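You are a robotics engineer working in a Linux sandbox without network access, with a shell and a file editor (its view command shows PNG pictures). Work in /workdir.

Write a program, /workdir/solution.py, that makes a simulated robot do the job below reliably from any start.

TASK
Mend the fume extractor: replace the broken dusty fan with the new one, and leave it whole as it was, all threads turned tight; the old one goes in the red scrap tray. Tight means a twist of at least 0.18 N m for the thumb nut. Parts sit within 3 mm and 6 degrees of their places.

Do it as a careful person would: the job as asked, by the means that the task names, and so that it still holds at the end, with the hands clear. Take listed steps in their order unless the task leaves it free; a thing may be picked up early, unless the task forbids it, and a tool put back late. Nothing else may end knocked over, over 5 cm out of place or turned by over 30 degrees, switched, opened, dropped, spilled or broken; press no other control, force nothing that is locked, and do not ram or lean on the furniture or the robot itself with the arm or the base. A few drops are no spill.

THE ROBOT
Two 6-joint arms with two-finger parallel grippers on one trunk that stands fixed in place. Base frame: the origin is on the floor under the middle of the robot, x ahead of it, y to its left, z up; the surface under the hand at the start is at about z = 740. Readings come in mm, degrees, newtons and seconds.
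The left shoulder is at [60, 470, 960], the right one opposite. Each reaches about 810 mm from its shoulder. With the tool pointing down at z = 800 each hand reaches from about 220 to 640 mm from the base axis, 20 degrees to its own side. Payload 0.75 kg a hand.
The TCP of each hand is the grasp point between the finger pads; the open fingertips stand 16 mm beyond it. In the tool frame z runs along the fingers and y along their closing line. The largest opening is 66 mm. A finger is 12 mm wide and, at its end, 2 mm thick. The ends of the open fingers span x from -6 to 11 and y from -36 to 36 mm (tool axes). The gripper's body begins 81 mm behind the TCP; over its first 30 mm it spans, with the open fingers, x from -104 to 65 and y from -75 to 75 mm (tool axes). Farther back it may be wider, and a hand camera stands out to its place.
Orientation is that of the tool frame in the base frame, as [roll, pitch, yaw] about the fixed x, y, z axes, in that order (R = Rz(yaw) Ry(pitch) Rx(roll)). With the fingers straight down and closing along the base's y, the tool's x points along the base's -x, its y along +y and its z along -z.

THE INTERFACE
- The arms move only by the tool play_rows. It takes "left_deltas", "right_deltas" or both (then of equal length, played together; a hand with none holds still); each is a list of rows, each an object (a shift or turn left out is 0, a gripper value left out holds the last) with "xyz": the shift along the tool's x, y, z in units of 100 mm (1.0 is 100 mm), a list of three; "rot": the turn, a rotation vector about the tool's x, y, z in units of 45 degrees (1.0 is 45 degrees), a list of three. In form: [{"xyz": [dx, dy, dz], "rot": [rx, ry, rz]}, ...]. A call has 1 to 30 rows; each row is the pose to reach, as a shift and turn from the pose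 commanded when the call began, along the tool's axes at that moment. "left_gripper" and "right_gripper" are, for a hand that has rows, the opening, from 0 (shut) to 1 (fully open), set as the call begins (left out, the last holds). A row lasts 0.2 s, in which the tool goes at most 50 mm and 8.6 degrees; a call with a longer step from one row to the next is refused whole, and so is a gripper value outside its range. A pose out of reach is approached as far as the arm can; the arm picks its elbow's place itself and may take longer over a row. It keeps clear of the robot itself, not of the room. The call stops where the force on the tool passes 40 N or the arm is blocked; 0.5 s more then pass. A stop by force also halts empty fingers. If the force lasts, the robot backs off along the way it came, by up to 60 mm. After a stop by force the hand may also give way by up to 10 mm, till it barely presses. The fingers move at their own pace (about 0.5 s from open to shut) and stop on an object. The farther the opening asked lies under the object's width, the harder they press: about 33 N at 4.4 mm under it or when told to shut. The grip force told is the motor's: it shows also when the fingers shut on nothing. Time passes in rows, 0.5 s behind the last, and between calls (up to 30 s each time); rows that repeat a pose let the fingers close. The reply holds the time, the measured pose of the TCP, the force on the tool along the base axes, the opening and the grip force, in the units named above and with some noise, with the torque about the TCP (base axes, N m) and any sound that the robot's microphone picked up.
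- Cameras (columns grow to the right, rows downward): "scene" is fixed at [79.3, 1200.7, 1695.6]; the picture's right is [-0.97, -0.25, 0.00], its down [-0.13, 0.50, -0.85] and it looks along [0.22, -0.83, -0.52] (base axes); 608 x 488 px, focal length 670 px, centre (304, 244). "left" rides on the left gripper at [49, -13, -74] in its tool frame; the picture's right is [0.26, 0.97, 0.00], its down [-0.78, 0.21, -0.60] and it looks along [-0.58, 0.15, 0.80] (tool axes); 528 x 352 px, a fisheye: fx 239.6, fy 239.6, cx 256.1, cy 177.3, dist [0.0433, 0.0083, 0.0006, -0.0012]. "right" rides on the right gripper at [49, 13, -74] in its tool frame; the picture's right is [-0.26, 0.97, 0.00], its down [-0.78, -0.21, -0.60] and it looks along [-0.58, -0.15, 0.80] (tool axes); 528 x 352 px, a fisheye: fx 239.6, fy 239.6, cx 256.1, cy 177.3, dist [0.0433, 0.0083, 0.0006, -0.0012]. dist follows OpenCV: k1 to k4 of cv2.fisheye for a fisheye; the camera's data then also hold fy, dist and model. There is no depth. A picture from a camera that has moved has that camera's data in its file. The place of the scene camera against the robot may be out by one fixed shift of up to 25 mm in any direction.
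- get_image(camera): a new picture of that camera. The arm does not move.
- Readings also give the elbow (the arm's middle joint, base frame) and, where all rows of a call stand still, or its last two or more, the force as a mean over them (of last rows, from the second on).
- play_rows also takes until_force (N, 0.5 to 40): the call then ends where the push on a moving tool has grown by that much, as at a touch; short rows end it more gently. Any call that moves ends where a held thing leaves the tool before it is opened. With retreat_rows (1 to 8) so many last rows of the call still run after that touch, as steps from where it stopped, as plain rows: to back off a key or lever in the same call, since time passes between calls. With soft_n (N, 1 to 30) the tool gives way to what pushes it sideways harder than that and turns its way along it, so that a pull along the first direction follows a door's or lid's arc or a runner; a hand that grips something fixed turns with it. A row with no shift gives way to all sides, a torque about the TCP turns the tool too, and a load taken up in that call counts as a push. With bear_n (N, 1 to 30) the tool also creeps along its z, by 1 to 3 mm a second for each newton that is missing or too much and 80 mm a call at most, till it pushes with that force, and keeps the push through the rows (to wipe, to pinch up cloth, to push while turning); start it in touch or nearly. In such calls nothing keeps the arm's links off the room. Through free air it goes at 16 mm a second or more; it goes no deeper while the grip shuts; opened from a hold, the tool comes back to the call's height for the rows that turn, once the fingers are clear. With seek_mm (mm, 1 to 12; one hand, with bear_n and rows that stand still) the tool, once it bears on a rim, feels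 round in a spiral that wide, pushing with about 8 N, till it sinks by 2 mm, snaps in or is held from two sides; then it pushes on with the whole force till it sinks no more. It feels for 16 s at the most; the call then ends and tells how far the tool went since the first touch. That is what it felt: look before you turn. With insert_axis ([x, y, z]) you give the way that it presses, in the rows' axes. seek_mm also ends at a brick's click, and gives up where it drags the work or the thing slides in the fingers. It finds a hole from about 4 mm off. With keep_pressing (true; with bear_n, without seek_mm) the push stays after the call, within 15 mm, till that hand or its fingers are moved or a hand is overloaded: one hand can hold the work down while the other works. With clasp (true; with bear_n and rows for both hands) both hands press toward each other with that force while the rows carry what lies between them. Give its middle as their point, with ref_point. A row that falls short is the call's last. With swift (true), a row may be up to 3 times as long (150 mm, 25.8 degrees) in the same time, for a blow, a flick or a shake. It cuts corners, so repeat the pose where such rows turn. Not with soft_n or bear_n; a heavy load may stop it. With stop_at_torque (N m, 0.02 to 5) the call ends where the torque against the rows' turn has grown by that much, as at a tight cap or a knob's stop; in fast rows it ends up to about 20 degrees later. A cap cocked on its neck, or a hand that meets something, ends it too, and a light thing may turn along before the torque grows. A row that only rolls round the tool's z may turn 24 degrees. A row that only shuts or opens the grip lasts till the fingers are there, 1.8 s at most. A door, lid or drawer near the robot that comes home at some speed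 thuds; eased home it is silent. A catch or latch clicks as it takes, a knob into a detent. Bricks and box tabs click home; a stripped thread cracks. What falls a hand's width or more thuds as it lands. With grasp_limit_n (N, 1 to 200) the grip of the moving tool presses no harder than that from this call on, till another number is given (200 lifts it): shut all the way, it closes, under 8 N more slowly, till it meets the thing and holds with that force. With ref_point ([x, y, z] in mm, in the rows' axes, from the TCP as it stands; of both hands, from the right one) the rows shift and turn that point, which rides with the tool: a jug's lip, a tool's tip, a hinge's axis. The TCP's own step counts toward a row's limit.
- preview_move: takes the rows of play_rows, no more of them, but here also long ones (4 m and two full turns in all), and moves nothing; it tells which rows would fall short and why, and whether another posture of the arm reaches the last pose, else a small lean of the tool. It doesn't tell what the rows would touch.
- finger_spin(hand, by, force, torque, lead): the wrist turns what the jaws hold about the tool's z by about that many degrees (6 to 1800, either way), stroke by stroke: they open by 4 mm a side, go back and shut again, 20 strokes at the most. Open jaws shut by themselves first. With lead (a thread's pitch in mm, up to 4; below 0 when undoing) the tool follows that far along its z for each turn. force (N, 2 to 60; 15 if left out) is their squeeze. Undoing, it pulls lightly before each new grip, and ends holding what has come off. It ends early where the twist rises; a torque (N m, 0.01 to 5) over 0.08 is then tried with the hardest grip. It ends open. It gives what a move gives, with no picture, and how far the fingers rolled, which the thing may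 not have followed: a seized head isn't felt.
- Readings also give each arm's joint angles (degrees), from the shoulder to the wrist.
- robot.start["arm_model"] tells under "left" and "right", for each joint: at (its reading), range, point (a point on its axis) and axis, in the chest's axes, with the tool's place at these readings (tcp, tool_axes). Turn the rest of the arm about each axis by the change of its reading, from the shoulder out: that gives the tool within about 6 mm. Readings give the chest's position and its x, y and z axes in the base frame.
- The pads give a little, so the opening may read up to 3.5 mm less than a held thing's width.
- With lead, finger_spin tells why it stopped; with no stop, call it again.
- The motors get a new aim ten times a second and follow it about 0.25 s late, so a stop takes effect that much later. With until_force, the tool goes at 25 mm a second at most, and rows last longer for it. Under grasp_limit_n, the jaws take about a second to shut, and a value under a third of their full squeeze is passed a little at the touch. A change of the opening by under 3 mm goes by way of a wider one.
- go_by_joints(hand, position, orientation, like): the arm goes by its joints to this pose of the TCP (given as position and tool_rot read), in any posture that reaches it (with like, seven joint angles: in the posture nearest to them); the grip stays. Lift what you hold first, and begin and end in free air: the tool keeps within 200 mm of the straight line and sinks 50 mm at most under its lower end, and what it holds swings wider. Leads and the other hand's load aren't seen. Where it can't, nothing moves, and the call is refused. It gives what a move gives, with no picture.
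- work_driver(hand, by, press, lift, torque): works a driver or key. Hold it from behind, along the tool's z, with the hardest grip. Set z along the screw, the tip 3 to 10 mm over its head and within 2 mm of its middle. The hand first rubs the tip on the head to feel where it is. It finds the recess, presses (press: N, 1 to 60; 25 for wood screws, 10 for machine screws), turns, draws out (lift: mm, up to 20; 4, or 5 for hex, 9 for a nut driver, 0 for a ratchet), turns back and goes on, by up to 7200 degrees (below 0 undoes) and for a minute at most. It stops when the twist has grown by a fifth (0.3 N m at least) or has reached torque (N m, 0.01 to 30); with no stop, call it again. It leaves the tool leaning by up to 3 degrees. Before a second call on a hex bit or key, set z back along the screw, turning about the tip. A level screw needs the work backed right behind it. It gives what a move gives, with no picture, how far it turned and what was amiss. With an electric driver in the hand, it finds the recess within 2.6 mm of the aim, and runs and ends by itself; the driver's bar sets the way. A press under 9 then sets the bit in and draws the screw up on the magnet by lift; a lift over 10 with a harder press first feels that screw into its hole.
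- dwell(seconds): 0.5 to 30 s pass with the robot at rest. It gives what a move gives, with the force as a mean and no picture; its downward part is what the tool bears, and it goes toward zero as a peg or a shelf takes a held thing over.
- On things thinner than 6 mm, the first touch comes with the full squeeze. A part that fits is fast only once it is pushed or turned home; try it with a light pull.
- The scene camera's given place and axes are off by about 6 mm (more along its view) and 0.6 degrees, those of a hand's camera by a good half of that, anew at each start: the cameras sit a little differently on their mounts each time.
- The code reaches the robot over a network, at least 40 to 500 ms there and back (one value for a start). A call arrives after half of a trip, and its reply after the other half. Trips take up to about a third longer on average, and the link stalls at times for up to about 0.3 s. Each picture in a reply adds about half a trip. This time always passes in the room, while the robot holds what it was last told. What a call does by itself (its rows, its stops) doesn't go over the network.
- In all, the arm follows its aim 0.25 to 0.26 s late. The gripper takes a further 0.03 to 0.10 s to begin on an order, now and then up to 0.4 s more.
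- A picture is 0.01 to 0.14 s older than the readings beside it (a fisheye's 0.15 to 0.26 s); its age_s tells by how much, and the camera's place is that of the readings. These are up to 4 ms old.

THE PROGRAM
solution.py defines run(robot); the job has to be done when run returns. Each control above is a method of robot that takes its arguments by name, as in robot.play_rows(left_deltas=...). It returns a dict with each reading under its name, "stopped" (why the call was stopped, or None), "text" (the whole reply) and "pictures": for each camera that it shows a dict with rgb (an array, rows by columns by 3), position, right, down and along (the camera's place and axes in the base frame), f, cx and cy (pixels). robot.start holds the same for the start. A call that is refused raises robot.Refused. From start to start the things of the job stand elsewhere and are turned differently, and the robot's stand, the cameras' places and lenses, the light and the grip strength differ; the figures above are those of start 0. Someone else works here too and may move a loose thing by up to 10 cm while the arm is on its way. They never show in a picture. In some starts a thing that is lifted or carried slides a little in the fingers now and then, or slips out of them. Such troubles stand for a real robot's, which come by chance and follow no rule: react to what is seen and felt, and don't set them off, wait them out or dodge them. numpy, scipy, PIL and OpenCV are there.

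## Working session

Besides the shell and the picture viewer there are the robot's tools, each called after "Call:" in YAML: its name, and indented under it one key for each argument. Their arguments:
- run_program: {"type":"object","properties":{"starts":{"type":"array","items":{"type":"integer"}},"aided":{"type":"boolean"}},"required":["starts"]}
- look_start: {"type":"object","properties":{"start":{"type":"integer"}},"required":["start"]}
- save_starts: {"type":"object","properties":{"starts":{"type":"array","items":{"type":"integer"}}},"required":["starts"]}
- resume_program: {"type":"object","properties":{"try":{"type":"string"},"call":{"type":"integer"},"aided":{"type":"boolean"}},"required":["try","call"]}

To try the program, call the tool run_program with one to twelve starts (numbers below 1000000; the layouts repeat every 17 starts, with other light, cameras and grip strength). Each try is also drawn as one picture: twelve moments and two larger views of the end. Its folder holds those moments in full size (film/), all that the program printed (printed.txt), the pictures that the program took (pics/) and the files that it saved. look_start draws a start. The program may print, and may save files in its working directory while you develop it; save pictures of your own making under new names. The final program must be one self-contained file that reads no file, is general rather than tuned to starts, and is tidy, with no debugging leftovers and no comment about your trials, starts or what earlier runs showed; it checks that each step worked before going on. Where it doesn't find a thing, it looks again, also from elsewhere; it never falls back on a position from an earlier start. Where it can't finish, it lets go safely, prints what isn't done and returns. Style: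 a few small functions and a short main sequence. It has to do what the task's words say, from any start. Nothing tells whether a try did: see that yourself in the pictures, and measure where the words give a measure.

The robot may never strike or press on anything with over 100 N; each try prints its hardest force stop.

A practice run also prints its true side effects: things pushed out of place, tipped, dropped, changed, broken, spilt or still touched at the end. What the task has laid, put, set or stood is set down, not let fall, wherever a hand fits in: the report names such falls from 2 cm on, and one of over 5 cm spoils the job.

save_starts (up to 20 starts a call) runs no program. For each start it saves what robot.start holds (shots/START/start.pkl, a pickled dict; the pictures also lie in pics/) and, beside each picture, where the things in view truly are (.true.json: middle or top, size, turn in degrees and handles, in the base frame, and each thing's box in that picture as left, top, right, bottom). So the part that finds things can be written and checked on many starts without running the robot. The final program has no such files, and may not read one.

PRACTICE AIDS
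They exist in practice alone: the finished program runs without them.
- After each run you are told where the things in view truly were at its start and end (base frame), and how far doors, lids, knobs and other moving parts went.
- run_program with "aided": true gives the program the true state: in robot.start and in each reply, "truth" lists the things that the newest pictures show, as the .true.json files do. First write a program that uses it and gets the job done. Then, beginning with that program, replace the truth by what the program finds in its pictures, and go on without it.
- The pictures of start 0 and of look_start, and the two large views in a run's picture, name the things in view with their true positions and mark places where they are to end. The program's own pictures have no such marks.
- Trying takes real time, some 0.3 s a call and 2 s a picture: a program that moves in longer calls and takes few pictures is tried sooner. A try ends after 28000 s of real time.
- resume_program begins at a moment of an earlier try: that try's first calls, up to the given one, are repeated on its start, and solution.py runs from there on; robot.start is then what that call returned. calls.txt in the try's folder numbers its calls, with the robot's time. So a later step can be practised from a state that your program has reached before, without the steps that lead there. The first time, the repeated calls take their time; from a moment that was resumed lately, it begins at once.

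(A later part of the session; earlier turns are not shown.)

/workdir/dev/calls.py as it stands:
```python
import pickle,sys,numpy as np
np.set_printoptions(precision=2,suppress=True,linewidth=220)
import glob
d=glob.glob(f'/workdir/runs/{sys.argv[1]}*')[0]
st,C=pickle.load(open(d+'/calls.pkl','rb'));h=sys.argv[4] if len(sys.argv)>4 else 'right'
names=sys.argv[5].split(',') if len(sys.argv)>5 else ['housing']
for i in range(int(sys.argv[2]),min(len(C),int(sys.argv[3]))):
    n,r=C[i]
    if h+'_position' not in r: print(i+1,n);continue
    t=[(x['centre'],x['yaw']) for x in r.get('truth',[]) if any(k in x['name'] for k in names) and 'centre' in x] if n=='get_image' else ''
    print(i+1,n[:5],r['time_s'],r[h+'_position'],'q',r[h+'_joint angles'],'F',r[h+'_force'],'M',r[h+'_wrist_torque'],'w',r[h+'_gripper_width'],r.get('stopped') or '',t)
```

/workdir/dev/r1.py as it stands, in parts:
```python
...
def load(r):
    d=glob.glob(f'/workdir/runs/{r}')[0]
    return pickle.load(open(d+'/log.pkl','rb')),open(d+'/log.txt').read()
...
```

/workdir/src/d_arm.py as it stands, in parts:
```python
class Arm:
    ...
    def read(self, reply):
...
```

```bash
cd /workdir; python3 dev/calls.py 030_start57 249 268 right nut,housing | cut -c1-260; python3 dev/calls.py 030_start58 355 404 right nut,housing | cut -c1-260;  awk -F'[][]' '$2>=280 && $2<=404' runs/030_start58/log.txt | cut -c1-150
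```

```text
250 play_ 478.2 [360.7, -581.5, 1055.2] q [-22.5, -10.3, 0.0, 102.6, 3.4, 83.1, -21.4] F [-2.2, 2.1, -1.2] M [0.03, 0.04, -0.03] w 40.6  
251 play_ 482.6 [295.9, -147.5, 887.7] q [52.4, 13.1, 0.0, 107.3, 3.3, 55.4, -2.2] F [-2.3, -3.8, -0.7] M [-0.16, 0.1, -0.02] w 40.6  
252 dwell 484.1 [296.2, -146.3, 888.1] q [52.6, 13.2, 0.0, 107.1, 3.1, 55.4, -2.2] F [-2.4, -4.2, -0.1] M [0.06, 0.0, -0.02] w 40.6  
253 get_image
254 play_ 487.2 [294.8, -148.1, 851.1] q [52.5, 16.9, 0.0, 109.8, 3.7, 49.5, -0.2] F [1.0, -0.1, 1.5] M [-0.07, 0.09, -0.03] w 40.6  
255 play_ 488.6 [298.5, -144.4, 854.5] q [52.5, 16.9, 0.0, 109.2, 3.4, 49.2, 0.3] F [0.1, 2.2, -1.1] M [-0.08, 0.08, -0.02] w 40.6  
256 play_ 490.0 [295.9, -147.9, 851.6] q [52.6, 16.9, 0.0, 109.7, 3.2, 49.3, 0.0] F [0.5, 1.3, 2.3] M [-0.03, 0.0, -0.02] w 40.6  
257 play_ 492.0 [295.5, -148.2, 851.3] q [52.6, 16.9, 0.0, 109.8, 3.2, 49.4, -0.1] F [0.8, -0.3, 3.3] M [0.18, -0.04, 0.0] w 24.4  
258 play_ 493.9 [291.3, -151.8, 858.5] q [52.6, 16.4, 0.0, 108.8, 3.4, 53.0, -0.2] F [-0.6, -0.4, -12.4] M [0.29, 0.06, 0.03] w 24.6  
259 play_ 495.5 [288.8, -154.6, 862.8] q [52.6, 16.2, 0.0, 108.0, 3.5, 55.7, -0.6] F [0.0, -0.3, -13.0] M [0.34, 0.05, 0.07] w 24.4  
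260 play_ 497.1 [288.4, -154.4, 865.7] q [52.6, 15.9, 0.0, 107.9, 3.5, 56.0, -0.1] F [-0.2, -0.5, -13.0] M [0.13, 0.24, 0.07] w 24.4  
261 play_ 501.5 [511.7, -579.4, 875.1] q [-14.8, 25.2, 0.0, 91.0, 3.2, 59.9, -14.0] F [-4.5, 2.1, -1.3] M [-0.02, -0.09, 0.02] w 23.8  
262 play_ 504.2 [509.2, -582.0, 783.4] q [-15.0, 34.2, 0.0, 95.7, 3.2, 46.0, -14.0] F [1.0, 0.6, 1.7] M [0.06, 0.12, 0.0] w 23.8  
263 dwell 505.7 [508.8, -582.0, 782.9] q [-15.0, 34.2, 0.0, 95.7, 3.2, 46.0, -14.0] F [0.3, 0.5, 0.9] M [0.03, 0.1, 0.02] w 23.8  
264 get_image
265 play_ 507.8 [507.9, -582.1, 775.7] q [-15.0, 36.2, 0.0, 93.6, 2.9, 48.6, -14.8] F [-5.1, 0.3, 0.3] M [-0.05, -0.12, 0.01] w 23.8  
266 play_ 509.7 [509.2, -581.3, 766.0] q [-14.8, 37.6, 0.0, 93.2, 2.6, 47.8, -14.5] F [-4.6, 1.6, 1.0] M [-0.05, -0.09, 0.0] w 23.8  
267 dwell 511.2 [509.5, -581.4, 766.1] q [-14.8, 37.6, 0.0, 93.1, 2.6, 47.8, -14.5] F [-4.1, 1.4, 1.1] M [-0.03, -0.07, 0.0] w 23.8  
268 get_image
356 play_ 538.7 [465.9, -97.1, 845.2] q [42.3, 50.3, 0.0, 51.4, 0.8, 81.6, 3.7] F [0.6, 0.5, 1.9] M [-0.1, 0.07, 0.0] w 40.1  
357 play_ 539.7 [466.9, -98.1, 843.4] q [42.1, 50.3, 0.0, 51.7, 0.8, 81.1, 3.9] F [4.9, 4.0, 0.6] M [-0.04, 0.11, 0.03] w 40.1  
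358 play_ 540.7 [467.4, -95.3, 848.1] q [42.3, 50.4, 0.0, 50.8, 0.8, 81.7, 3.9] F [-1.9, -3.1, -2.0] M [0.07, -0.11, 0.03] w 40.1  
359 play_ 542.2 [467.5, -95.0, 848.6] q [42.3, 50.3, 0.0, 50.8, 0.8, 81.7, 3.8] F [2.7, 0.4, -0.2] M [-0.03, 0.07, -0.01] w 24.6  
360 play_ 543.8 [466.7, -95.8, 861.5] q [42.3, 50.1, 0.0, 48.7, 0.7, 84.7, 3.8] F [-0.5, -1.2, -3.2] M [0.05, -0.1, -0.01] w 24.6  
361 play_ 547.0 [351.2, -411.2, 874.0] q [10.9, 1.4, 0.0, 126.5, 1.0, 53.9, -10.8] F [4.6, 1.7, -0.7] M [-0.05, 0.13, 0.03] w 24.6  
362 play_ 549.5 [353.4, -413.5, 784.1] q [10.7, 15.7, 0.0, 130.5, 0.6, 35.7, -10.0] F [-3.6, -1.0, 20.9] M [-0.1, 0.16, 0.0] w 24.5  
363 go_by 550.4 [353.5, -413.4, 784.0] q [10.7, 15.7, 0.0, 130.5, 0.6, 35.6, -10.0] F [0.1, 0.0, 1.2] M [0.06, -0.11, -0.02] w 24.4  
364 play_ 551.3 [353.8, -413.4, 784.0] q [10.7, 15.7, 0.0, 130.5, 0.5, 35.5, -9.8] F [-2.2, -2.0, 19.5] M [-0.11, 0.13, 0.0] w 24.4  
365 play_ 552.3 [353.8, -413.2, 781.2] q [10.7, 16.0, 0.0, 130.8, 0.5, 34.6, -9.8] F [0.9, -3.5, 18.8] M [-0.1, -0.08, 0.03] w 24.4  
366 play_ 553.2 [353.7, -413.1, 780.9] q [10.8, 16.1, 0.0, 130.7, 0.5, 34.7, -9.7] F [-3.3, -4.4, 20.0] M [-0.08, -0.18, -0.01] w 23.9  
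367 play_ 554.2 [353.2, -413.2, 781.0] q [10.8, 16.1, 0.0, 130.7, 0.4, 35.0, -9.6] F [1.5, -3.2, 25.4] M [-0.12, -0.24, 0.06] w 23.9  
368 go_by 555.0 [353.2, -412.9, 780.8] q [10.9, 16.2, 0.0, 130.6, 0.5, 35.1, -9.6] F [-1.5, 0.2, 2.8] M [0.06, -0.1, -0.02] w 23.8  
369 play_ 557.6 [352.5, -412.7, 874.1] q [10.8, 1.5, 0.0, 126.5, 0.5, 53.6, -9.7] F [-0.9, 0.1, -3.3] M [0.0, -0.13, 0.0] w 23.8  
370 play_ 560.8 [466.6, -95.8, 868.4] q [42.3, 49.4, 0.0, 48.7, 0.8, 85.1, 3.8] F [-6.9, -7.2, -0.7] M [0.09, -0.06, 0.01] w 23.8  
371 dwell 561.8 [466.6, -95.6, 868.4] q [42.3, 49.5, 0.0, 48.6, 0.8, 85.1, 3.8] F [-6.7, -7.2, -1.8] M [0.11, -0.1, 0.0] w 23.8  
372 get_image
373 play_ 562.9 [466.9, -95.6, 859.3] q [42.1, 56.0, 0.0, 38.0, 1.5, 94.2, 3.6] F [-8.9, -7.0, -0.2] M [0.02, -0.15, 0.0] w 23.8  
374 play_ 564.3 [466.4, -95.5, 854.4] q [42.1, 56.2, 0.0, 38.7, 1.6, 93.4, 3.6] F [-1.5, -0.5, 7.4] M [-0.18, 0.16, 0.01] w 23.8  
375 play_ 565.8 [466.6, -95.9, 848.0] q [42.1, 56.3, 0.0, 39.7, 1.6, 92.3, 3.6] F [-0.2, -0.3, 8.8] M [-0.17, 0.16, 0.01] w 23.9  
376 dwell 566.9 [466.7, -95.8, 847.6] q [42.1, 56.3, 0.0, 39.7, 1.6, 92.2, 3.6] F [-0.5, 0.5, 7.9] M [-0.15, 0.14, 0.02] w 23.9  
377 get_image
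378 play_ 568.5 [465.8, -96.6, 859.4] q [42.0, 56.6, 0.0, 37.0, 1.6, 95.4, 3.6] F [-1.8, -1.2, -3.5] M [0.09, -0.11, 0.03] w 23.9  
379 play_ 570.0 [450.0, -112.5, 875.9] q [41.2, 63.9, 0.0, 21.1, 4.0, 114.2, -1.9] F [2.5, 1.1, 0.3] M [0.07, -0.11, -0.02] w 23.9  
380 play_ 571.3 [448.9, -113.4, 866.3] q [41.2, 66.5, 0.0, 18.2, 4.0, 115.8, -1.5] F [-0.5, 0.2, 0.2] M [0.03, -0.03, -0.02] w 23.9  
381 play_ 572.8 [446.7, -116.4, 861.2] q [41.0, 66.0, 0.0, 20.5, 4.0, 115.3, -1.7] F [-1.5, -0.9, -2.0] M [0.01, -0.11, -0.01] w 23.9  
382 play_ 574.1 [447.4, -115.0, 863.3] q [41.2, 66.3, 0.0, 19.4, 4.0, 115.7, -1.7] F [-3.0, -1.1, -2.2] M [0.09, -0.12, -0.01] w 23.9  
383 play_ 575.5 [447.6, -114.9, 863.4] q [41.2, 65.9, 0.0, 20.2, 3.9, 115.2, -2.0] F [2.8, 1.4, -1.6] M [-0.09, 0.07, 0.0] w 23.9  
384 play_ 577.0 [447.7, -114.7, 863.1] q [41.2, 65.4, 0.0, 21.0, 3.9, 114.6, -2.0] F [6.4, 5.4, -0.7] M [-0.05, 0.07, 0.0] w 23.9  
385 dwell 578.0 [447.6, -114.7, 863.2] q [41.2, 65.4, 0.0, 21.1, 3.9, 114.5, -2.0] F [4.7, 5.1, -0.7] M [-0.1, 0.1, 0.03] w 23.9  
386 get_image
387 play_ 579.8 [443.9, -117.4, 853.4] q [41.1, 66.9, 0.0, 20.4, 4.4, 115.6, -4.6] F [0.8, 1.2, 1.2] M [-0.02, -0.03, -0.04] w 23.9  
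388 play_ 581.6 [444.1, -118.0, 852.4] q [41.0, 67.1, 0.0, 20.3, 4.4, 115.8, -4.7] F [-1.7, -0.9, 0.6] M [0.02, -0.03, -0.04] w 23.9  
389 play_ 583.4 [444.6, -118.8, 852.1] q [41.0, 66.9, 0.0, 20.8, 4.1, 115.4, -5.1] F [4.7, 4.2, -2.1] M [-0.07, 0.09, -0.03] w 23.9  
390 play_ 585.3 [444.0, -119.0, 850.7] q [41.0, 66.8, 0.0, 21.3, 4.1, 115.2, -4.9] F [2.8, 1.7, 1.0] M [-0.08, 0.07, 0.01] w 23.9  
391 play_ 587.2 [444.5, -118.8, 852.1] q [41.0, 66.8, 0.0, 21.0, 4.1, 115.4, -4.9] F [-0.3, 0.1, 0.5] M [0.0, 0.04, -0.01] w 23.9  
392 play_ 589.1 [444.6, -118.4, 852.0] q [41.0, 67.1, 0.0, 20.3, 4.2, 115.7, -4.8] F [-4.0, -3.9, -0.7] M [0.1, -0.12, 0.0] w 23.9  
393 play_ 592.4 [445.1, -117.5, 843.2] q [41.0, 68.8, 0.0, 18.7, 4.3, 115.9, -4.6] F [0.2, 0.3, 6.9] M [-0.27, 0.08, -0.01] w 23.9  
394 play_ 595.7 [448.9, -114.7, 853.4] q [41.0, 67.7, 0.0, 18.6, 4.2, 115.2, -5.0] F [-3.7, -2.8, 0.0] M [0.04, -0.03, 0.03] w 23.9  
395 dwell 596.7 [448.9, -114.6, 853.3] q [41.0, 67.7, 0.0, 18.5, 4.2, 115.2, -5.0] F [-4.3, -3.1, 0.4] M [0.06, -0.01, 0.0] w 23.9  
396 get_image
397 play_ 598.2 [448.1, -115.4, 860.2] q [41.0, 67.9, 0.0, 16.8, 4.2, 116.9, -4.8] F [2.2, 1.4, 0.4] M [0.04, -0.11, 0.0] w 23.9  
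398 play_ 599.4 [437.6, -124.5, 850.9] q [41.0, 63.0, 0.0, 29.2, 4.1, 112.3, -5.1] F [-1.7, -0.3, -2.8] M [0.06, -0.08, -0.01] w 23.9  
399 play_ 600.8 [434.1, -126.2, 845.1] q [41.0, 63.6, 0.0, 29.4, 4.4, 112.8, -4.5] F [2.1, 2.0, -3.2] M [-0.13, 0.1, -0.04] w 23.9  
400 play_ 602.5 [433.9, -126.6, 845.3] q [41.0, 63.7, 0.0, 29.1, 4.3, 113.2, -4.7] F [1.7, 0.4, -2.1] M [0.03, -0.03, -0.05] w 23.9  
401 play_ 604.1 [431.9, -127.3, 846.6] q [41.0, 62.8, 0.0, 30.8, 4.5, 112.5, -4.3] F [3.6, 2.3, -1.7] M [-0.01, 0.04, 0.0] w 23.9  
402 play_ 605.6 [432.2, -128.7, 844.2] q [41.0, 63.4, 0.0, 30.2, 4.2, 113.1, -4.7] F [2.8, 2.6, -1.0] M [0.02, -0.03, -0.01] w 23.8  
403 play_ 607.2 [428.8, -129.3, 845.8] q [41.0, 62.5, 0.0, 31.9, 4.6, 112.7, -4.0] F [2.0, 1.3, -0.4] M [-0.07, 0.11, -0.01] w 23.8  
404 play_ 609.0 [435.5, -121.2, 856.4] q [40.9, 68.5, 0.0, 17.6, 5.9, 120.0, -7.9] F [0.5, -0.8, 0.4] M [0.12, -0.1, -0.01] w 23.8  
[280]   >> play_rows ['stops so far: 1, the hardest at 42 N']
[281]   >> play_rows ['stops so far: 1, the hardest at 42 N']
[281]   grip at [ 0.55  0.36 -0.39] [-0.03 -2.96 -0.68  0.18 -0.44 -0.23]
[282]   >> play_rows ['stops so far: 1, the hardest at 42 N']
[283]   >> play_rows ['stops so far: 1, the hardest at 42 N']
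[283] stroke 2.63 -0.03 None [472.49 -90.97 846.14] [ 0.08 -2.82 -0.57  0.13 -0.17 -0.59]
[284]   >> play_rows ['stops so far: 1, the hardest at 42 N']
[285]   >> play_rows ['stops so far: 1, the hardest at 42 N']
[286]   >> play_rows ['stops so far: 1, the hardest at 42 N']
[287]   >> dwell ['stops so far: 1, the hardest at 42 N']
[288]   see thumb nut [472.1  -90.58 838.88] -93 1 0.98; [472.1  -90.56 838.87] -95 0 0.97;
[289]   >> play_rows ['stops so far: 1, the hardest at 42 N']
[290]   >> play_rows ['stops so far: 1, the hardest at 42 N']
[290]   grip at [ 0.71  0.3  -0.52] [-0.08 -0.26 -0.88 -0.32  0.63  0.2 ]
[291]   >> play_rows ['stops so far: 1, the hardest at 42 N']
[292]   >> play_rows ['stops so far: 1, the hardest at 42 N']
[292] stroke 3.50 -0.04 None [473.03 -90.44 845.56] [-0.11 -0.58 -0.14 -0.14 -0.14 -0.55]
[293]   >> play_rows ['stops so far: 1, the hardest at 42 N']
[294]   >> play_rows ['stops so far: 1, the hardest at 42 N']
[295]   >> play_rows ['stops so far: 1, the hardest at 42 N']
[296]   >> dwell ['stops so far: 1, the hardest at 42 N']
[297]   see thumb nut [472.36 -90.7  839.25] -93 1 0.98; [472.36 -90.7  839.25] -93 1 0.98;
[298]   >> play_rows ['stops so far: 1, the hardest at 42 N']
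[299]   >> play_rows ['stops so far: 1, the hardest at 42 N']
[300]   >> play_rows ['stops so far: 1, the hardest at 42 N']
[301]   >> play_rows ['stops so far: 1, the hardest at 42 N']
[302]   >> play_rows ['stops so far: 1, the hardest at 42 N']
[303]   >> play_rows ['stops so far: 1, the hardest at 42 N']
[303]   go 5 1.20 [ 0.04 -0.06 -0.71] 0.35
[303]   grip at [ 0.04 -0.06 -0.71] [-0.17 -0.1  -0.51  0.21  0.71  0.15]
[304]   >> play_rows ['stops so far: 1, the hardest at 42 N']
[305]   >> play_rows ['stops so far: 1, the hardest at 42 N']
[305] stroke 4.38 -0.02 None [472.12 -90.96 845.56] [-0.12 -0.18 -0.36  0.05  0.47 -0.94]
[306]   >> play_rows ['stops so far: 1, the hardest at 42 N']
[307]   >> play_rows ['stops so far: 1, the hardest at 42 N']
[308]   >> play_rows ['stops so far: 1, the hardest at 42 N']
[309]   >> dwell ['stops so far: 1, the hardest at 42 N']
[310]   see thumb nut [472.39 -91.02 840.07] -95 1 0.95; [472.39 -91.02 840.07] -95 1 0.95;
[311]   >> play_rows ['stops so far: 1, the hardest at 42 N']
[312]   >> play_rows ['stops so far: 1, the hardest at 42 N']
[312]   grip at [-0.37  0.86 -1.53] [-0.21 -2.99  0.09 -0.11 -0.08 -0.12]
[313]   >> play_rows ['stops so far: 1, the hardest at 42 N']
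[314]   >> play_rows ['stops so far: 1, the hardest at 42 N']
[314] stroke 5.25 -0.02 None [472.42 -90.75 846.57] [-0.17 -2.77 -0.14  0.    0.08 -0.77]
[315]   >> play_rows ['stops so far: 1, the hardest at 42 N']
[316]   >> play_rows ['stops so far: 1, the hardest at 42 N']
[317]   >> play_rows ['stops so far: 1, the hardest at 42 N']
[318]   >> dwell ['stops so far: 1, the hardest at 42 N']
[319]   see thumb nut [472.06 -91.04 840.81] -95 1 0.97; [472.11 -91.01 840.89] -95 1 0.97;
[320]   >> play_rows ['stops so far: 1, the hardest at 42 N']
[320]   grip at [-0.64 -0.93 -1.04] [ 0.17 -0.4  -0.04  0.   -0.27  0.29]
[321]   >> play_rows ['stops so far: 1, the hardest at 42 N']
[322]   >> play_rows ['stops so far: 1, the hardest at 42 N']
[322] stroke 6.13 -0.03 None [471.6  -90.93 847.27] [ 0.03 -0.3  -0.16  0.23  0.09 -0.85]
[323]   >> play_rows ['stops so far: 1, the hardest at 42 N']
[324]   >> play_rows ['stops so far: 1, the hardest at 42 N']
[325]   >> play_rows ['stops so far: 1, the hardest at 42 N']
[326]   >> dwell ['stops so far: 1, the hardest at 42 N']
[327]   see thumb nut [472.5  -90.88 841.57] -94 1 0.92; [472.5  -90.88 841.57] -94 1 0.92;
[328]   >> play_rows ['stops so far: 1, the hardest at 42 N']
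[328]   grip at [0.93 0.34 0.7 ] [-0.08 -0.33  0.05  0.18 -0.03  0.22]
[329]   >> play_rows ['stops so far: 1, the hardest at 42 N']
[330]   >> play_rows ['stops so far: 1, the hardest at 42 N']
[330] stroke 7.00 0.01 None [473.13 -90.94 849.4 ] [-0.06 -0.18 -0.25  0.15  0.14 -0.93]
[331]   >> play_rows ['stops so far: 1, the hardest at 42 N']
[332]   >> play_rows ['stops so far: 1, the hardest at 42 N']
[332] STEP set_aside thumb nut
[333]   >> play_rows ['stops so far: 1, the hardest at 42 N']
[334]   >> play_rows ['stops so far: 1, the hardest at 42 N']
[335]   >> dwell ['stops so far: 1, the hardest at 42 N']
[336]   see extractor [ 462.79 -153.67  821.02] -99 0 0.96; [ 462.79 -153.67  821.02] -99 0 0.96;
[337]   >> play_rows ['stops so far: 1, the hardest at 42 N']
[338]   >> dwell ['stops so far: 1, the hardest at 42 N']
[340]   >> play_rows ['stops so far: 1, the hardest at 42 N']
[341]   >> dwell ['stops so far: 1, the hardest at 42 N']
[343]   >> play_rows ['stops so far: 1, the hardest at 42 N']
[344]   >> dwell ['stops so far: 1, the hardest at 42 N']
[346]   >> play_rows ['stops so far: 1, the hardest at 42 N']
[347]   >> dwell ['stops so far: 1, the hardest at 42 N']
[349]   >> play_rows ['stops so far: 1, the hardest at 42 N']
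[350]   >> dwell ['stops so far: 1, the hardest at 42 N']
[351] TROUBLE forced spot for thumb nut
[351] park thumb nut [ 353.7  -413.02  754.57] yaw 0.0 tilt 0.0
[352]   >> play_rows ['stops so far: 1, the hardest at 42 N']
[352] plan thumb nut 597 0 roll 6.64 -4.01 [ 353.7  -413.02  754.57] yaw -120.0 tilt 0.0
[353]   >> play_rows ['stops so far: 1, the hardest at 42 N']
[354]   >> dwell ['stops so far: 1, the hardest at 42 N']
[355]   see thumb nut [472.66 -90.96 842.19] -103 0 0.98; [472.85 -90.93 841.59] -97 0 0.97;
[356]   >> play_rows ['stops so far: 1, the hardest at 42 N']
[357]   >> play_rows ['stops so far: 1, the hardest at 42 N']
[358]   >> play_rows ['stops so far: 1, the hardest at 42 N']
[358]   grip at [ 0.11  0.84 -1.47] [ 0.15 -2.21 -0.69  0.16  0.13 -0.37]
[359]   >> play_rows ['stops so far: 1, the hardest at 42 N']
[360]   >> play_rows ['stops so far: 1, the hardest at 42 N']
[361]   >> play_rows ['stops so far: 1, the hardest at 42 N']
[362]   >> play_rows ['stops so far: 1, the hardest at 42 N']
[362] TROUBLE the right hand was stopped: something is under it
[363]   >> go_by_joints ['stops so far: 1, the hardest at 42 N']
[364]   >> play_rows ['stops so far: 1, the hardest at 42 N']
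[365]   >> play_rows ['stops so far: 1, the hardest at 42 N']
[366]   >> play_rows ['stops so far: 1, the hardest at 42 N']
[367]   >> play_rows ['stops so far: 1, the hardest at 42 N']
[368]   >> go_by_joints ['stops so far: 1, the hardest at 42 N']
[369]   >> play_rows ['stops so far: 1, the hardest at 42 N']
[370]   >> play_rows ['stops so far: 1, the hardest at 42 N']
[371]   >> dwell ['stops so far: 1, the hardest at 42 N']
[372]   held [-0.39 -0.93 -2.83] yaw -134.9 tilt 5.7 0.62
[373]   >> play_rows ['stops so far: 1, the hardest at 42 N']
[374]   >> play_rows ['stops so far: 1, the hardest at 42 N']
[375]   >> play_rows ['stops so far: 1, the hardest at 42 N']
[376]   >> dwell ['stops so far: 1, the hardest at 42 N']
[377]   held [-3.33 -0.06 -0.46] yaw -139.9 tilt 19.0 0.85
[377] lowered thumb nut [ 1.98 -2.75  3.08] yaw -4.9 tilt 13.4
[378]   >> play_rows ['stops so far: 1, the hardest at 42 N']
[379]   >> play_rows ['stops so far: 1, the hardest at 42 N']
[380]   >> play_rows ['stops so far: 1, the hardest at 42 N']
[381]   >> play_rows ['stops so far: 1, the hardest at 42 N']
[382]   >> play_rows ['stops so far: 1, the hardest at 42 N']
[383]   >> play_rows ['stops so far: 1, the hardest at 42 N']
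[384]   >> play_rows ['stops so far: 1, the hardest at 42 N']
[384]   go 5 3 [-22.26 -20.36  -5.09] 30.17
[385]   >> dwell ['stops so far: 1, the hardest at 42 N']
[386]   held [-4.55  0.02  2.02] yaw -142.7 tilt 20.8 0.65
[387]   >> play_rows ['stops so far: 1, the hardest at 42 N']
[388]   >> play_rows ['stops so far: 1, the hardest at 42 N']
[389]   >> play_rows ['stops so far: 1, the hardest at 42 N']
[390]   >> play_rows ['stops so far: 1, the hardest at 42 N']
[391]   >> play_rows ['stops so far: 1, the hardest at 42 N']
[392]   >> play_rows ['stops so far: 1, the hardest at 42 N']
[392]   go 5 2.00 [-25.5  -24.5   -5.66] 35.36
[393]   >> play_rows ['stops so far: 1, the hardest at 42 N']
[394]   >> play_rows ['stops so far: 1, the hardest at 42 N']
[395]   >> dwell ['stops so far: 1, the hardest at 42 N']
[396]   held [-5.04  0.28  2.88] yaw -145.4 tilt 20.6 0.80
[396] lowered thumb nut [ 24.45 -16.06  11.28] yaw -1.9 tilt 2.5
[397]   >> play_rows ['stops so far: 1, the hardest at 42 N']
[398]   >> play_rows ['stops so far: 1, the hardest at 42 N']
[399]   >> play_rows ['stops so far: 1, the hardest at 42 N']
[400]   >> play_rows ['stops so far: 1, the hardest at 42 N']
[401]   >> play_rows ['stops so far: 1, the hardest at 42 N']
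[402]   >> play_rows ['stops so far: 1, the hardest at 42 N']
[403]   >> play_rows ['stops so far: 1, the hardest at 42 N']
[403]   go 5 5 [-19.88 -14.72 -28.33] 24.74
[404]   >> play_rows ['stops so far: 1, the hardest at 42 N']
```

```bash
cd /workdir; python3 dev/calls.py 030_start57 464 492 right nut | cut -c1-230; python3 - <<'E'
import pickle
st,C=pickle.load(open('/workdir/runs/030_start57/calls.pkl','rb'))
print(C[475][1]['text'][:900]); print(st['arm_model']['right']['range'])
E
grep wall runs/030_start57/log.txt
```

```text
465 play_ 901.4 [299.6, -599.9, 761.9] q [-29.1, 14.9, 0.0, 140.8, 2.6, 20.2, -34.7] F [0.1, -1.0, 2.7] M [0.09, 0.11, 0.0] w 24.0  
466 play_ 903.4 [300.2, -600.0, 761.7] q [-29.0, 14.9, 0.0, 140.9, 2.1, 19.8, -34.6] F [2.1, -1.9, 1.5] M [0.04, 0.1, -0.02] w 40.0  
467 play_ 905.6 [301.8, -599.5, 796.6] q [-29.0, 7.7, 0.0, 140.1, 2.5, 27.9, -34.9] F [-0.8, -0.2, -4.0] M [-0.07, -0.13, 0.01] w 40.0  
468 play_ 907.6 [303.0, -600.0, 797.5] q [-29.0, 7.5, 0.0, 140.1, 2.6, 27.8, -35.0] F [1.2, -0.7, -2.2] M [0.05, 0.12, 0.0] w 66.0  
469 play_ 910.4 [302.7, -596.1, 870.7] q [-28.9, -5.7, 0.0, 136.2, 2.7, 45.1, -35.3] F [-0.4, 0.8, -4.0] M [-0.08, -0.1, 0.0] w 66.0  
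470 play_ 916.2 [337.4, -550.0, 868.8] q [-17.9, -2.6, 0.0, 133.1, 3.7, 45.4, 109.4] F [-2.1, 1.4, 0.2] M [0.05, 0.05, 0.0] w 66.0  
471 dwell 917.6 [337.9, -550.0, 869.0] q [-17.9, -2.6, 0.0, 133.0, 3.7, 45.4, 109.4] F [-3.1, 0.4, 0.4] M [0.01, 0.03, -0.02] w 66.0  
472 get_image
473 play_ 922.9 [238.6, -562.6, 867.4] q [-29.6, -18.9, 0.0, 149.9, 3.2, 44.6, -0.8] F [3.9, -1.5, -0.7] M [0.07, 0.06, -0.05] w 66.0  
474 dwell 924.4 [238.3, -562.4, 867.2] q [-29.6, -19.0, 0.0, 150.0, 3.2, 44.6, -0.9] F [3.2, -0.9, -0.5] M [0.05, 0.02, -0.03] w 66.0  
475 get_image
476 play_ 926.9 [183.1, -520.9, 866.9] q [-26.4, -36.6, 0.0, 161.3, 3.3, 50.4, -16.6] F [3.7, -1.5, -1.8] M [-0.07, -0.08, -0.02] w 66.0  
477 go_by 928.1 [182.7, -520.1, 866.7] q [-26.3, -36.9, 0.0, 161.5, 3.5, 50.4, -16.8] F [1.8, -0.7, -0.3] M [0.09, 0.08, -0.01] w 66.0  
478 go_by 929.3 [183.7, -520.6, 868.1] q [-25.9, -37.5, 0.0, 161.4, 3.2, 50.4, -16.1] F [2.2, -1.8, -0.3] M [0.01, 0.02, 0.03] w 66.0  
479 play_ 931.1 [183.7, -520.7, 868.3] q [-25.8, -37.6, 0.0, 161.4, 3.1, 50.4, -16.1] F [2.1, -2.1, -1.2] M [0.08, 0.01, -0.03] w 66.0  
480 go_by 932.3 [183.7, -520.6, 868.3] q [-25.8, -37.6, 0.0, 161.5, 3.1, 50.4, -16.1] F [1.2, -1.3, -1.1] M [0.01, -0.01, 0.01] w 66.0  
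481 play_ 934.1 [183.7, -520.6, 868.3] q [-25.8, -37.6, 0.0, 161.5, 3.1, 50.4, -16.1] F [2.1, -1.6, 0.3] M [0.0, 0.0, -0.03] w 66.0  
482 play_ 935.8 [183.7, -520.6, 868.3] q [-25.8, -37.6, 0.0, 161.5, 3.1, 50.4, -16.1] F [0.4, -1.3, -1.4] M [-0.02, -0.02, -0.01] w 66.0  
483 play_ 941.0 [335.8, -552.9, 870.8] q [-18.6, -3.1, 0.0, 133.1, 3.8, 45.7, 108.5] F [-2.8, 1.3, -0.2] M [-0.04, -0.09, 0.01] w 66.0  
484 dwell 942.5 [336.9, -553.3, 871.6] q [-18.6, -3.1, 0.0, 132.9, 3.8, 45.9, 108.5] F [-1.9, 0.4, -0.5] M [-0.02, -0.09, -0.01] w 66.0  
485 get_image
486 play_ 947.8 [240.5, -564.2, 871.5] q [-29.8, -19.6, 0.0, 149.5, 3.2, 45.1, -1.0] F [4.2, -1.7, -1.1] M [0.03, 0.06, 0.0] w 66.0  
487 dwell 949.2 [240.2, -564.1, 871.3] q [-29.8, -19.6, 0.0, 149.5, 3.2, 45.1, -1.0] F [3.6, -1.7, 0.0] M [0.05, 0.09, 0.02] w 66.0  
488 get_image
489 play_ 951.7 [183.1, -520.2, 870.1] q [-26.5, -38.5, 0.0, 161.5, 3.7, 51.1, -17.1] F [2.6, -1.9, -1.0] M [-0.09, -0.09, 0.01] w 66.0  
490 go_by 952.9 [183.0, -519.5, 870.4] q [-26.3, -38.7, 0.0, 161.5, 3.7, 51.1, -16.9] F [-0.9, -0.6, -2.1] M [0.03, -0.05, 0.0] w 66.0  
491 go_by 954.1 [183.4, -520.2, 871.3] q [-26.0, -39.1, 0.0, 161.5, 3.3, 51.2, -16.4] F [1.3, -2.0, -0.7] M [0.09, 0.09, -0.02] w 66.0  
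492 play_ 955.9 [184.0, -520.0, 872.2] q [-25.8, -39.4, 0.0, 161.5, 3.3, 51.2, -16.2] F [1.4, -1.5, -0.4] M [0.01, -0.05, 0.0] w 66.0  
time_s: 926.9
left_position: [279.0, 450.2, 1059.1]
left_tool_rot: [179.9, 2.2, 179.8]
left_force: [-0.2, 0.4, -0.2]
left_wrist_torque: [-0.04, 0.04, 0.04]
left_gripper_width: 65.9
left_gripper_force: 0.1
left_joint angles: [5.4, -27.8, 0.0, 116.8, -0.3, 89.0, 5.2]
left_elbow: [-27.2, 476.8, 1251.2]
right_position: [183.1, -520.9, 866.9]
right_tool_rot: [178.7, 5.5, 168.1]
right_force: [3.7, -1.5, -1.8]
right_wrist_torque: [-0.07, -0.08, -0.02]
right_gripper_width: 66.0
right_gripper_force: 0.0
right_joint angles: [-26.4, -36.6, 0.0, 161.3, 3.3, 50.4, -16.6]
right_elbow: [-57.7, -412.1, 1236.5]
right hand out of reach, approached as far as the arm can: row 4 (row 4: the arm would meet the robot's body; short by 18.0 mm and 4.0 degrees)
right joints allow a turn about the tool's z of: [0.0, -10.0]
chest position: [0.1, -0.0, 960.0]
chest axes: [[1.0, 0.0, 0.0], [0.0, 1.0, 0.0], [0.0, 0.0,
[[-175.0, 175.0], [-104.0, 70.0], [0.0, 0.0], [2.0, 178.0], [-175.0, 175.0], [-105.0, 126.0], [-175.0, 175.0]]
[4] wall -688.00
```

```bash
cd /workdir; python3 - <<'E'
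import pickle,glob,numpy as np,re,collections
R=collections.defaultdict(list);H=[]
for d in sorted(glob.glob('runs/02[5678]*')):
    st,C=pickle.load(open(d+'/calls.pkl','rb'))
    log=[(int(m[1]),m[2]) for m in re.finditer(r'\[(\d+)\] (.*)',open(d+'/log.txt').read())]
    step=None;prev=''
    for k,(c,t) in enumerate(log):
        if t.startswith('STEP'): step=t[5:].replace('lift_out','set_aside');zs=[]
        if t.startswith('  see extractor'): hz=float(t.split('[')[1].split(']')[0].split()[2])
        if step=='unscrew thumb nut' and t.startswith('  see thumb'):
            zs.append(float(t.split('[')[1].split(']')[0].split()[2])-hz-15.2)
            if len(zs)==8: H.append((zs[0],zs[-1],zs[-1]-min(zs)))
        if t.startswith('  grip at') and step.split()[0] in('set_aside','scrap','fit'):
            r=C[c+1][1];g=C[c][1]
            h='right' if abs(r['right_position'][2]-g['right_position'][2])>abs(r['left_position'][2]-g['left_position'][2]) else 'left'
            R[step].append((r[h+'_force'][2],d[-11:],c+2))
for k,v in R.items(): v.sort();print(k,len(v),np.median([x[0] for x in v]),v[:4])
H=np.array(H);print(len(H),np.percentile(H,[0,5,50,95,100],axis=0))
E
```

```text
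set_aside thumb nut 87 -3.4 [(-5.4, '026_start36', 271), (-5.3, '026_start34', 251), (-5.1, '026_start36', 157), (-4.8, '028_start43', 267)]
set_aside grille 34 -5.15 [(-7.3, '027_start43', 351), (-6.9, '026_start39', 304), (-6.8, '028_start60', 306), (-6.7, '027_start46', 310)]
set_aside filter 36 -3.6 [(-4.5, '026_start42', 325), (-4.1, '027_start43', 392), (-4.1, '027_start48', 365), (-4.1, '028_start57', 349)]
scrap old fan 44 -3.8499999999999996 [(-5.0, '027_start46', 391), (-4.9, '025_start16', 400), (-4.9, '026_start36', 387), (-4.8, '027_start52', 396)]
fit new fan 34 -4.1 [(-5.7, '028_start57', 419), (-5.1, '026_start41', 423), (-5.0, '027_start46', 470), (-4.7, '026_start39', 494)]
fit filter 33 -4.0 [(-5.3, '026_start41', 464), (-5.2, '028_start58', 453), (-4.9, '027_start51', 464), (-4.6, '027_start50', 429)]
fit grille 33 -5.2 [(-6.0, '028_start43', 499), (-5.9, '027_start48', 552), (-5.8, '027_start50', 463), (-5.7, '026_start41', 500)]
fit thumb nut 68 -3.6 [(-5.7, '026_start35', 584), (-5.3, '027_start49', 653), (-4.7, '027_start53', 684), (-4.6, '026_start42', 495)]
66 [[-1.81    3.21    4.66  ]
 [-1.05    4.1925  4.885 ]
 [-0.28    5.175   5.47  ]
 [ 0.425   6.1475  6.07  ]
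 [ 1.14    6.41    6.26  ]]
```

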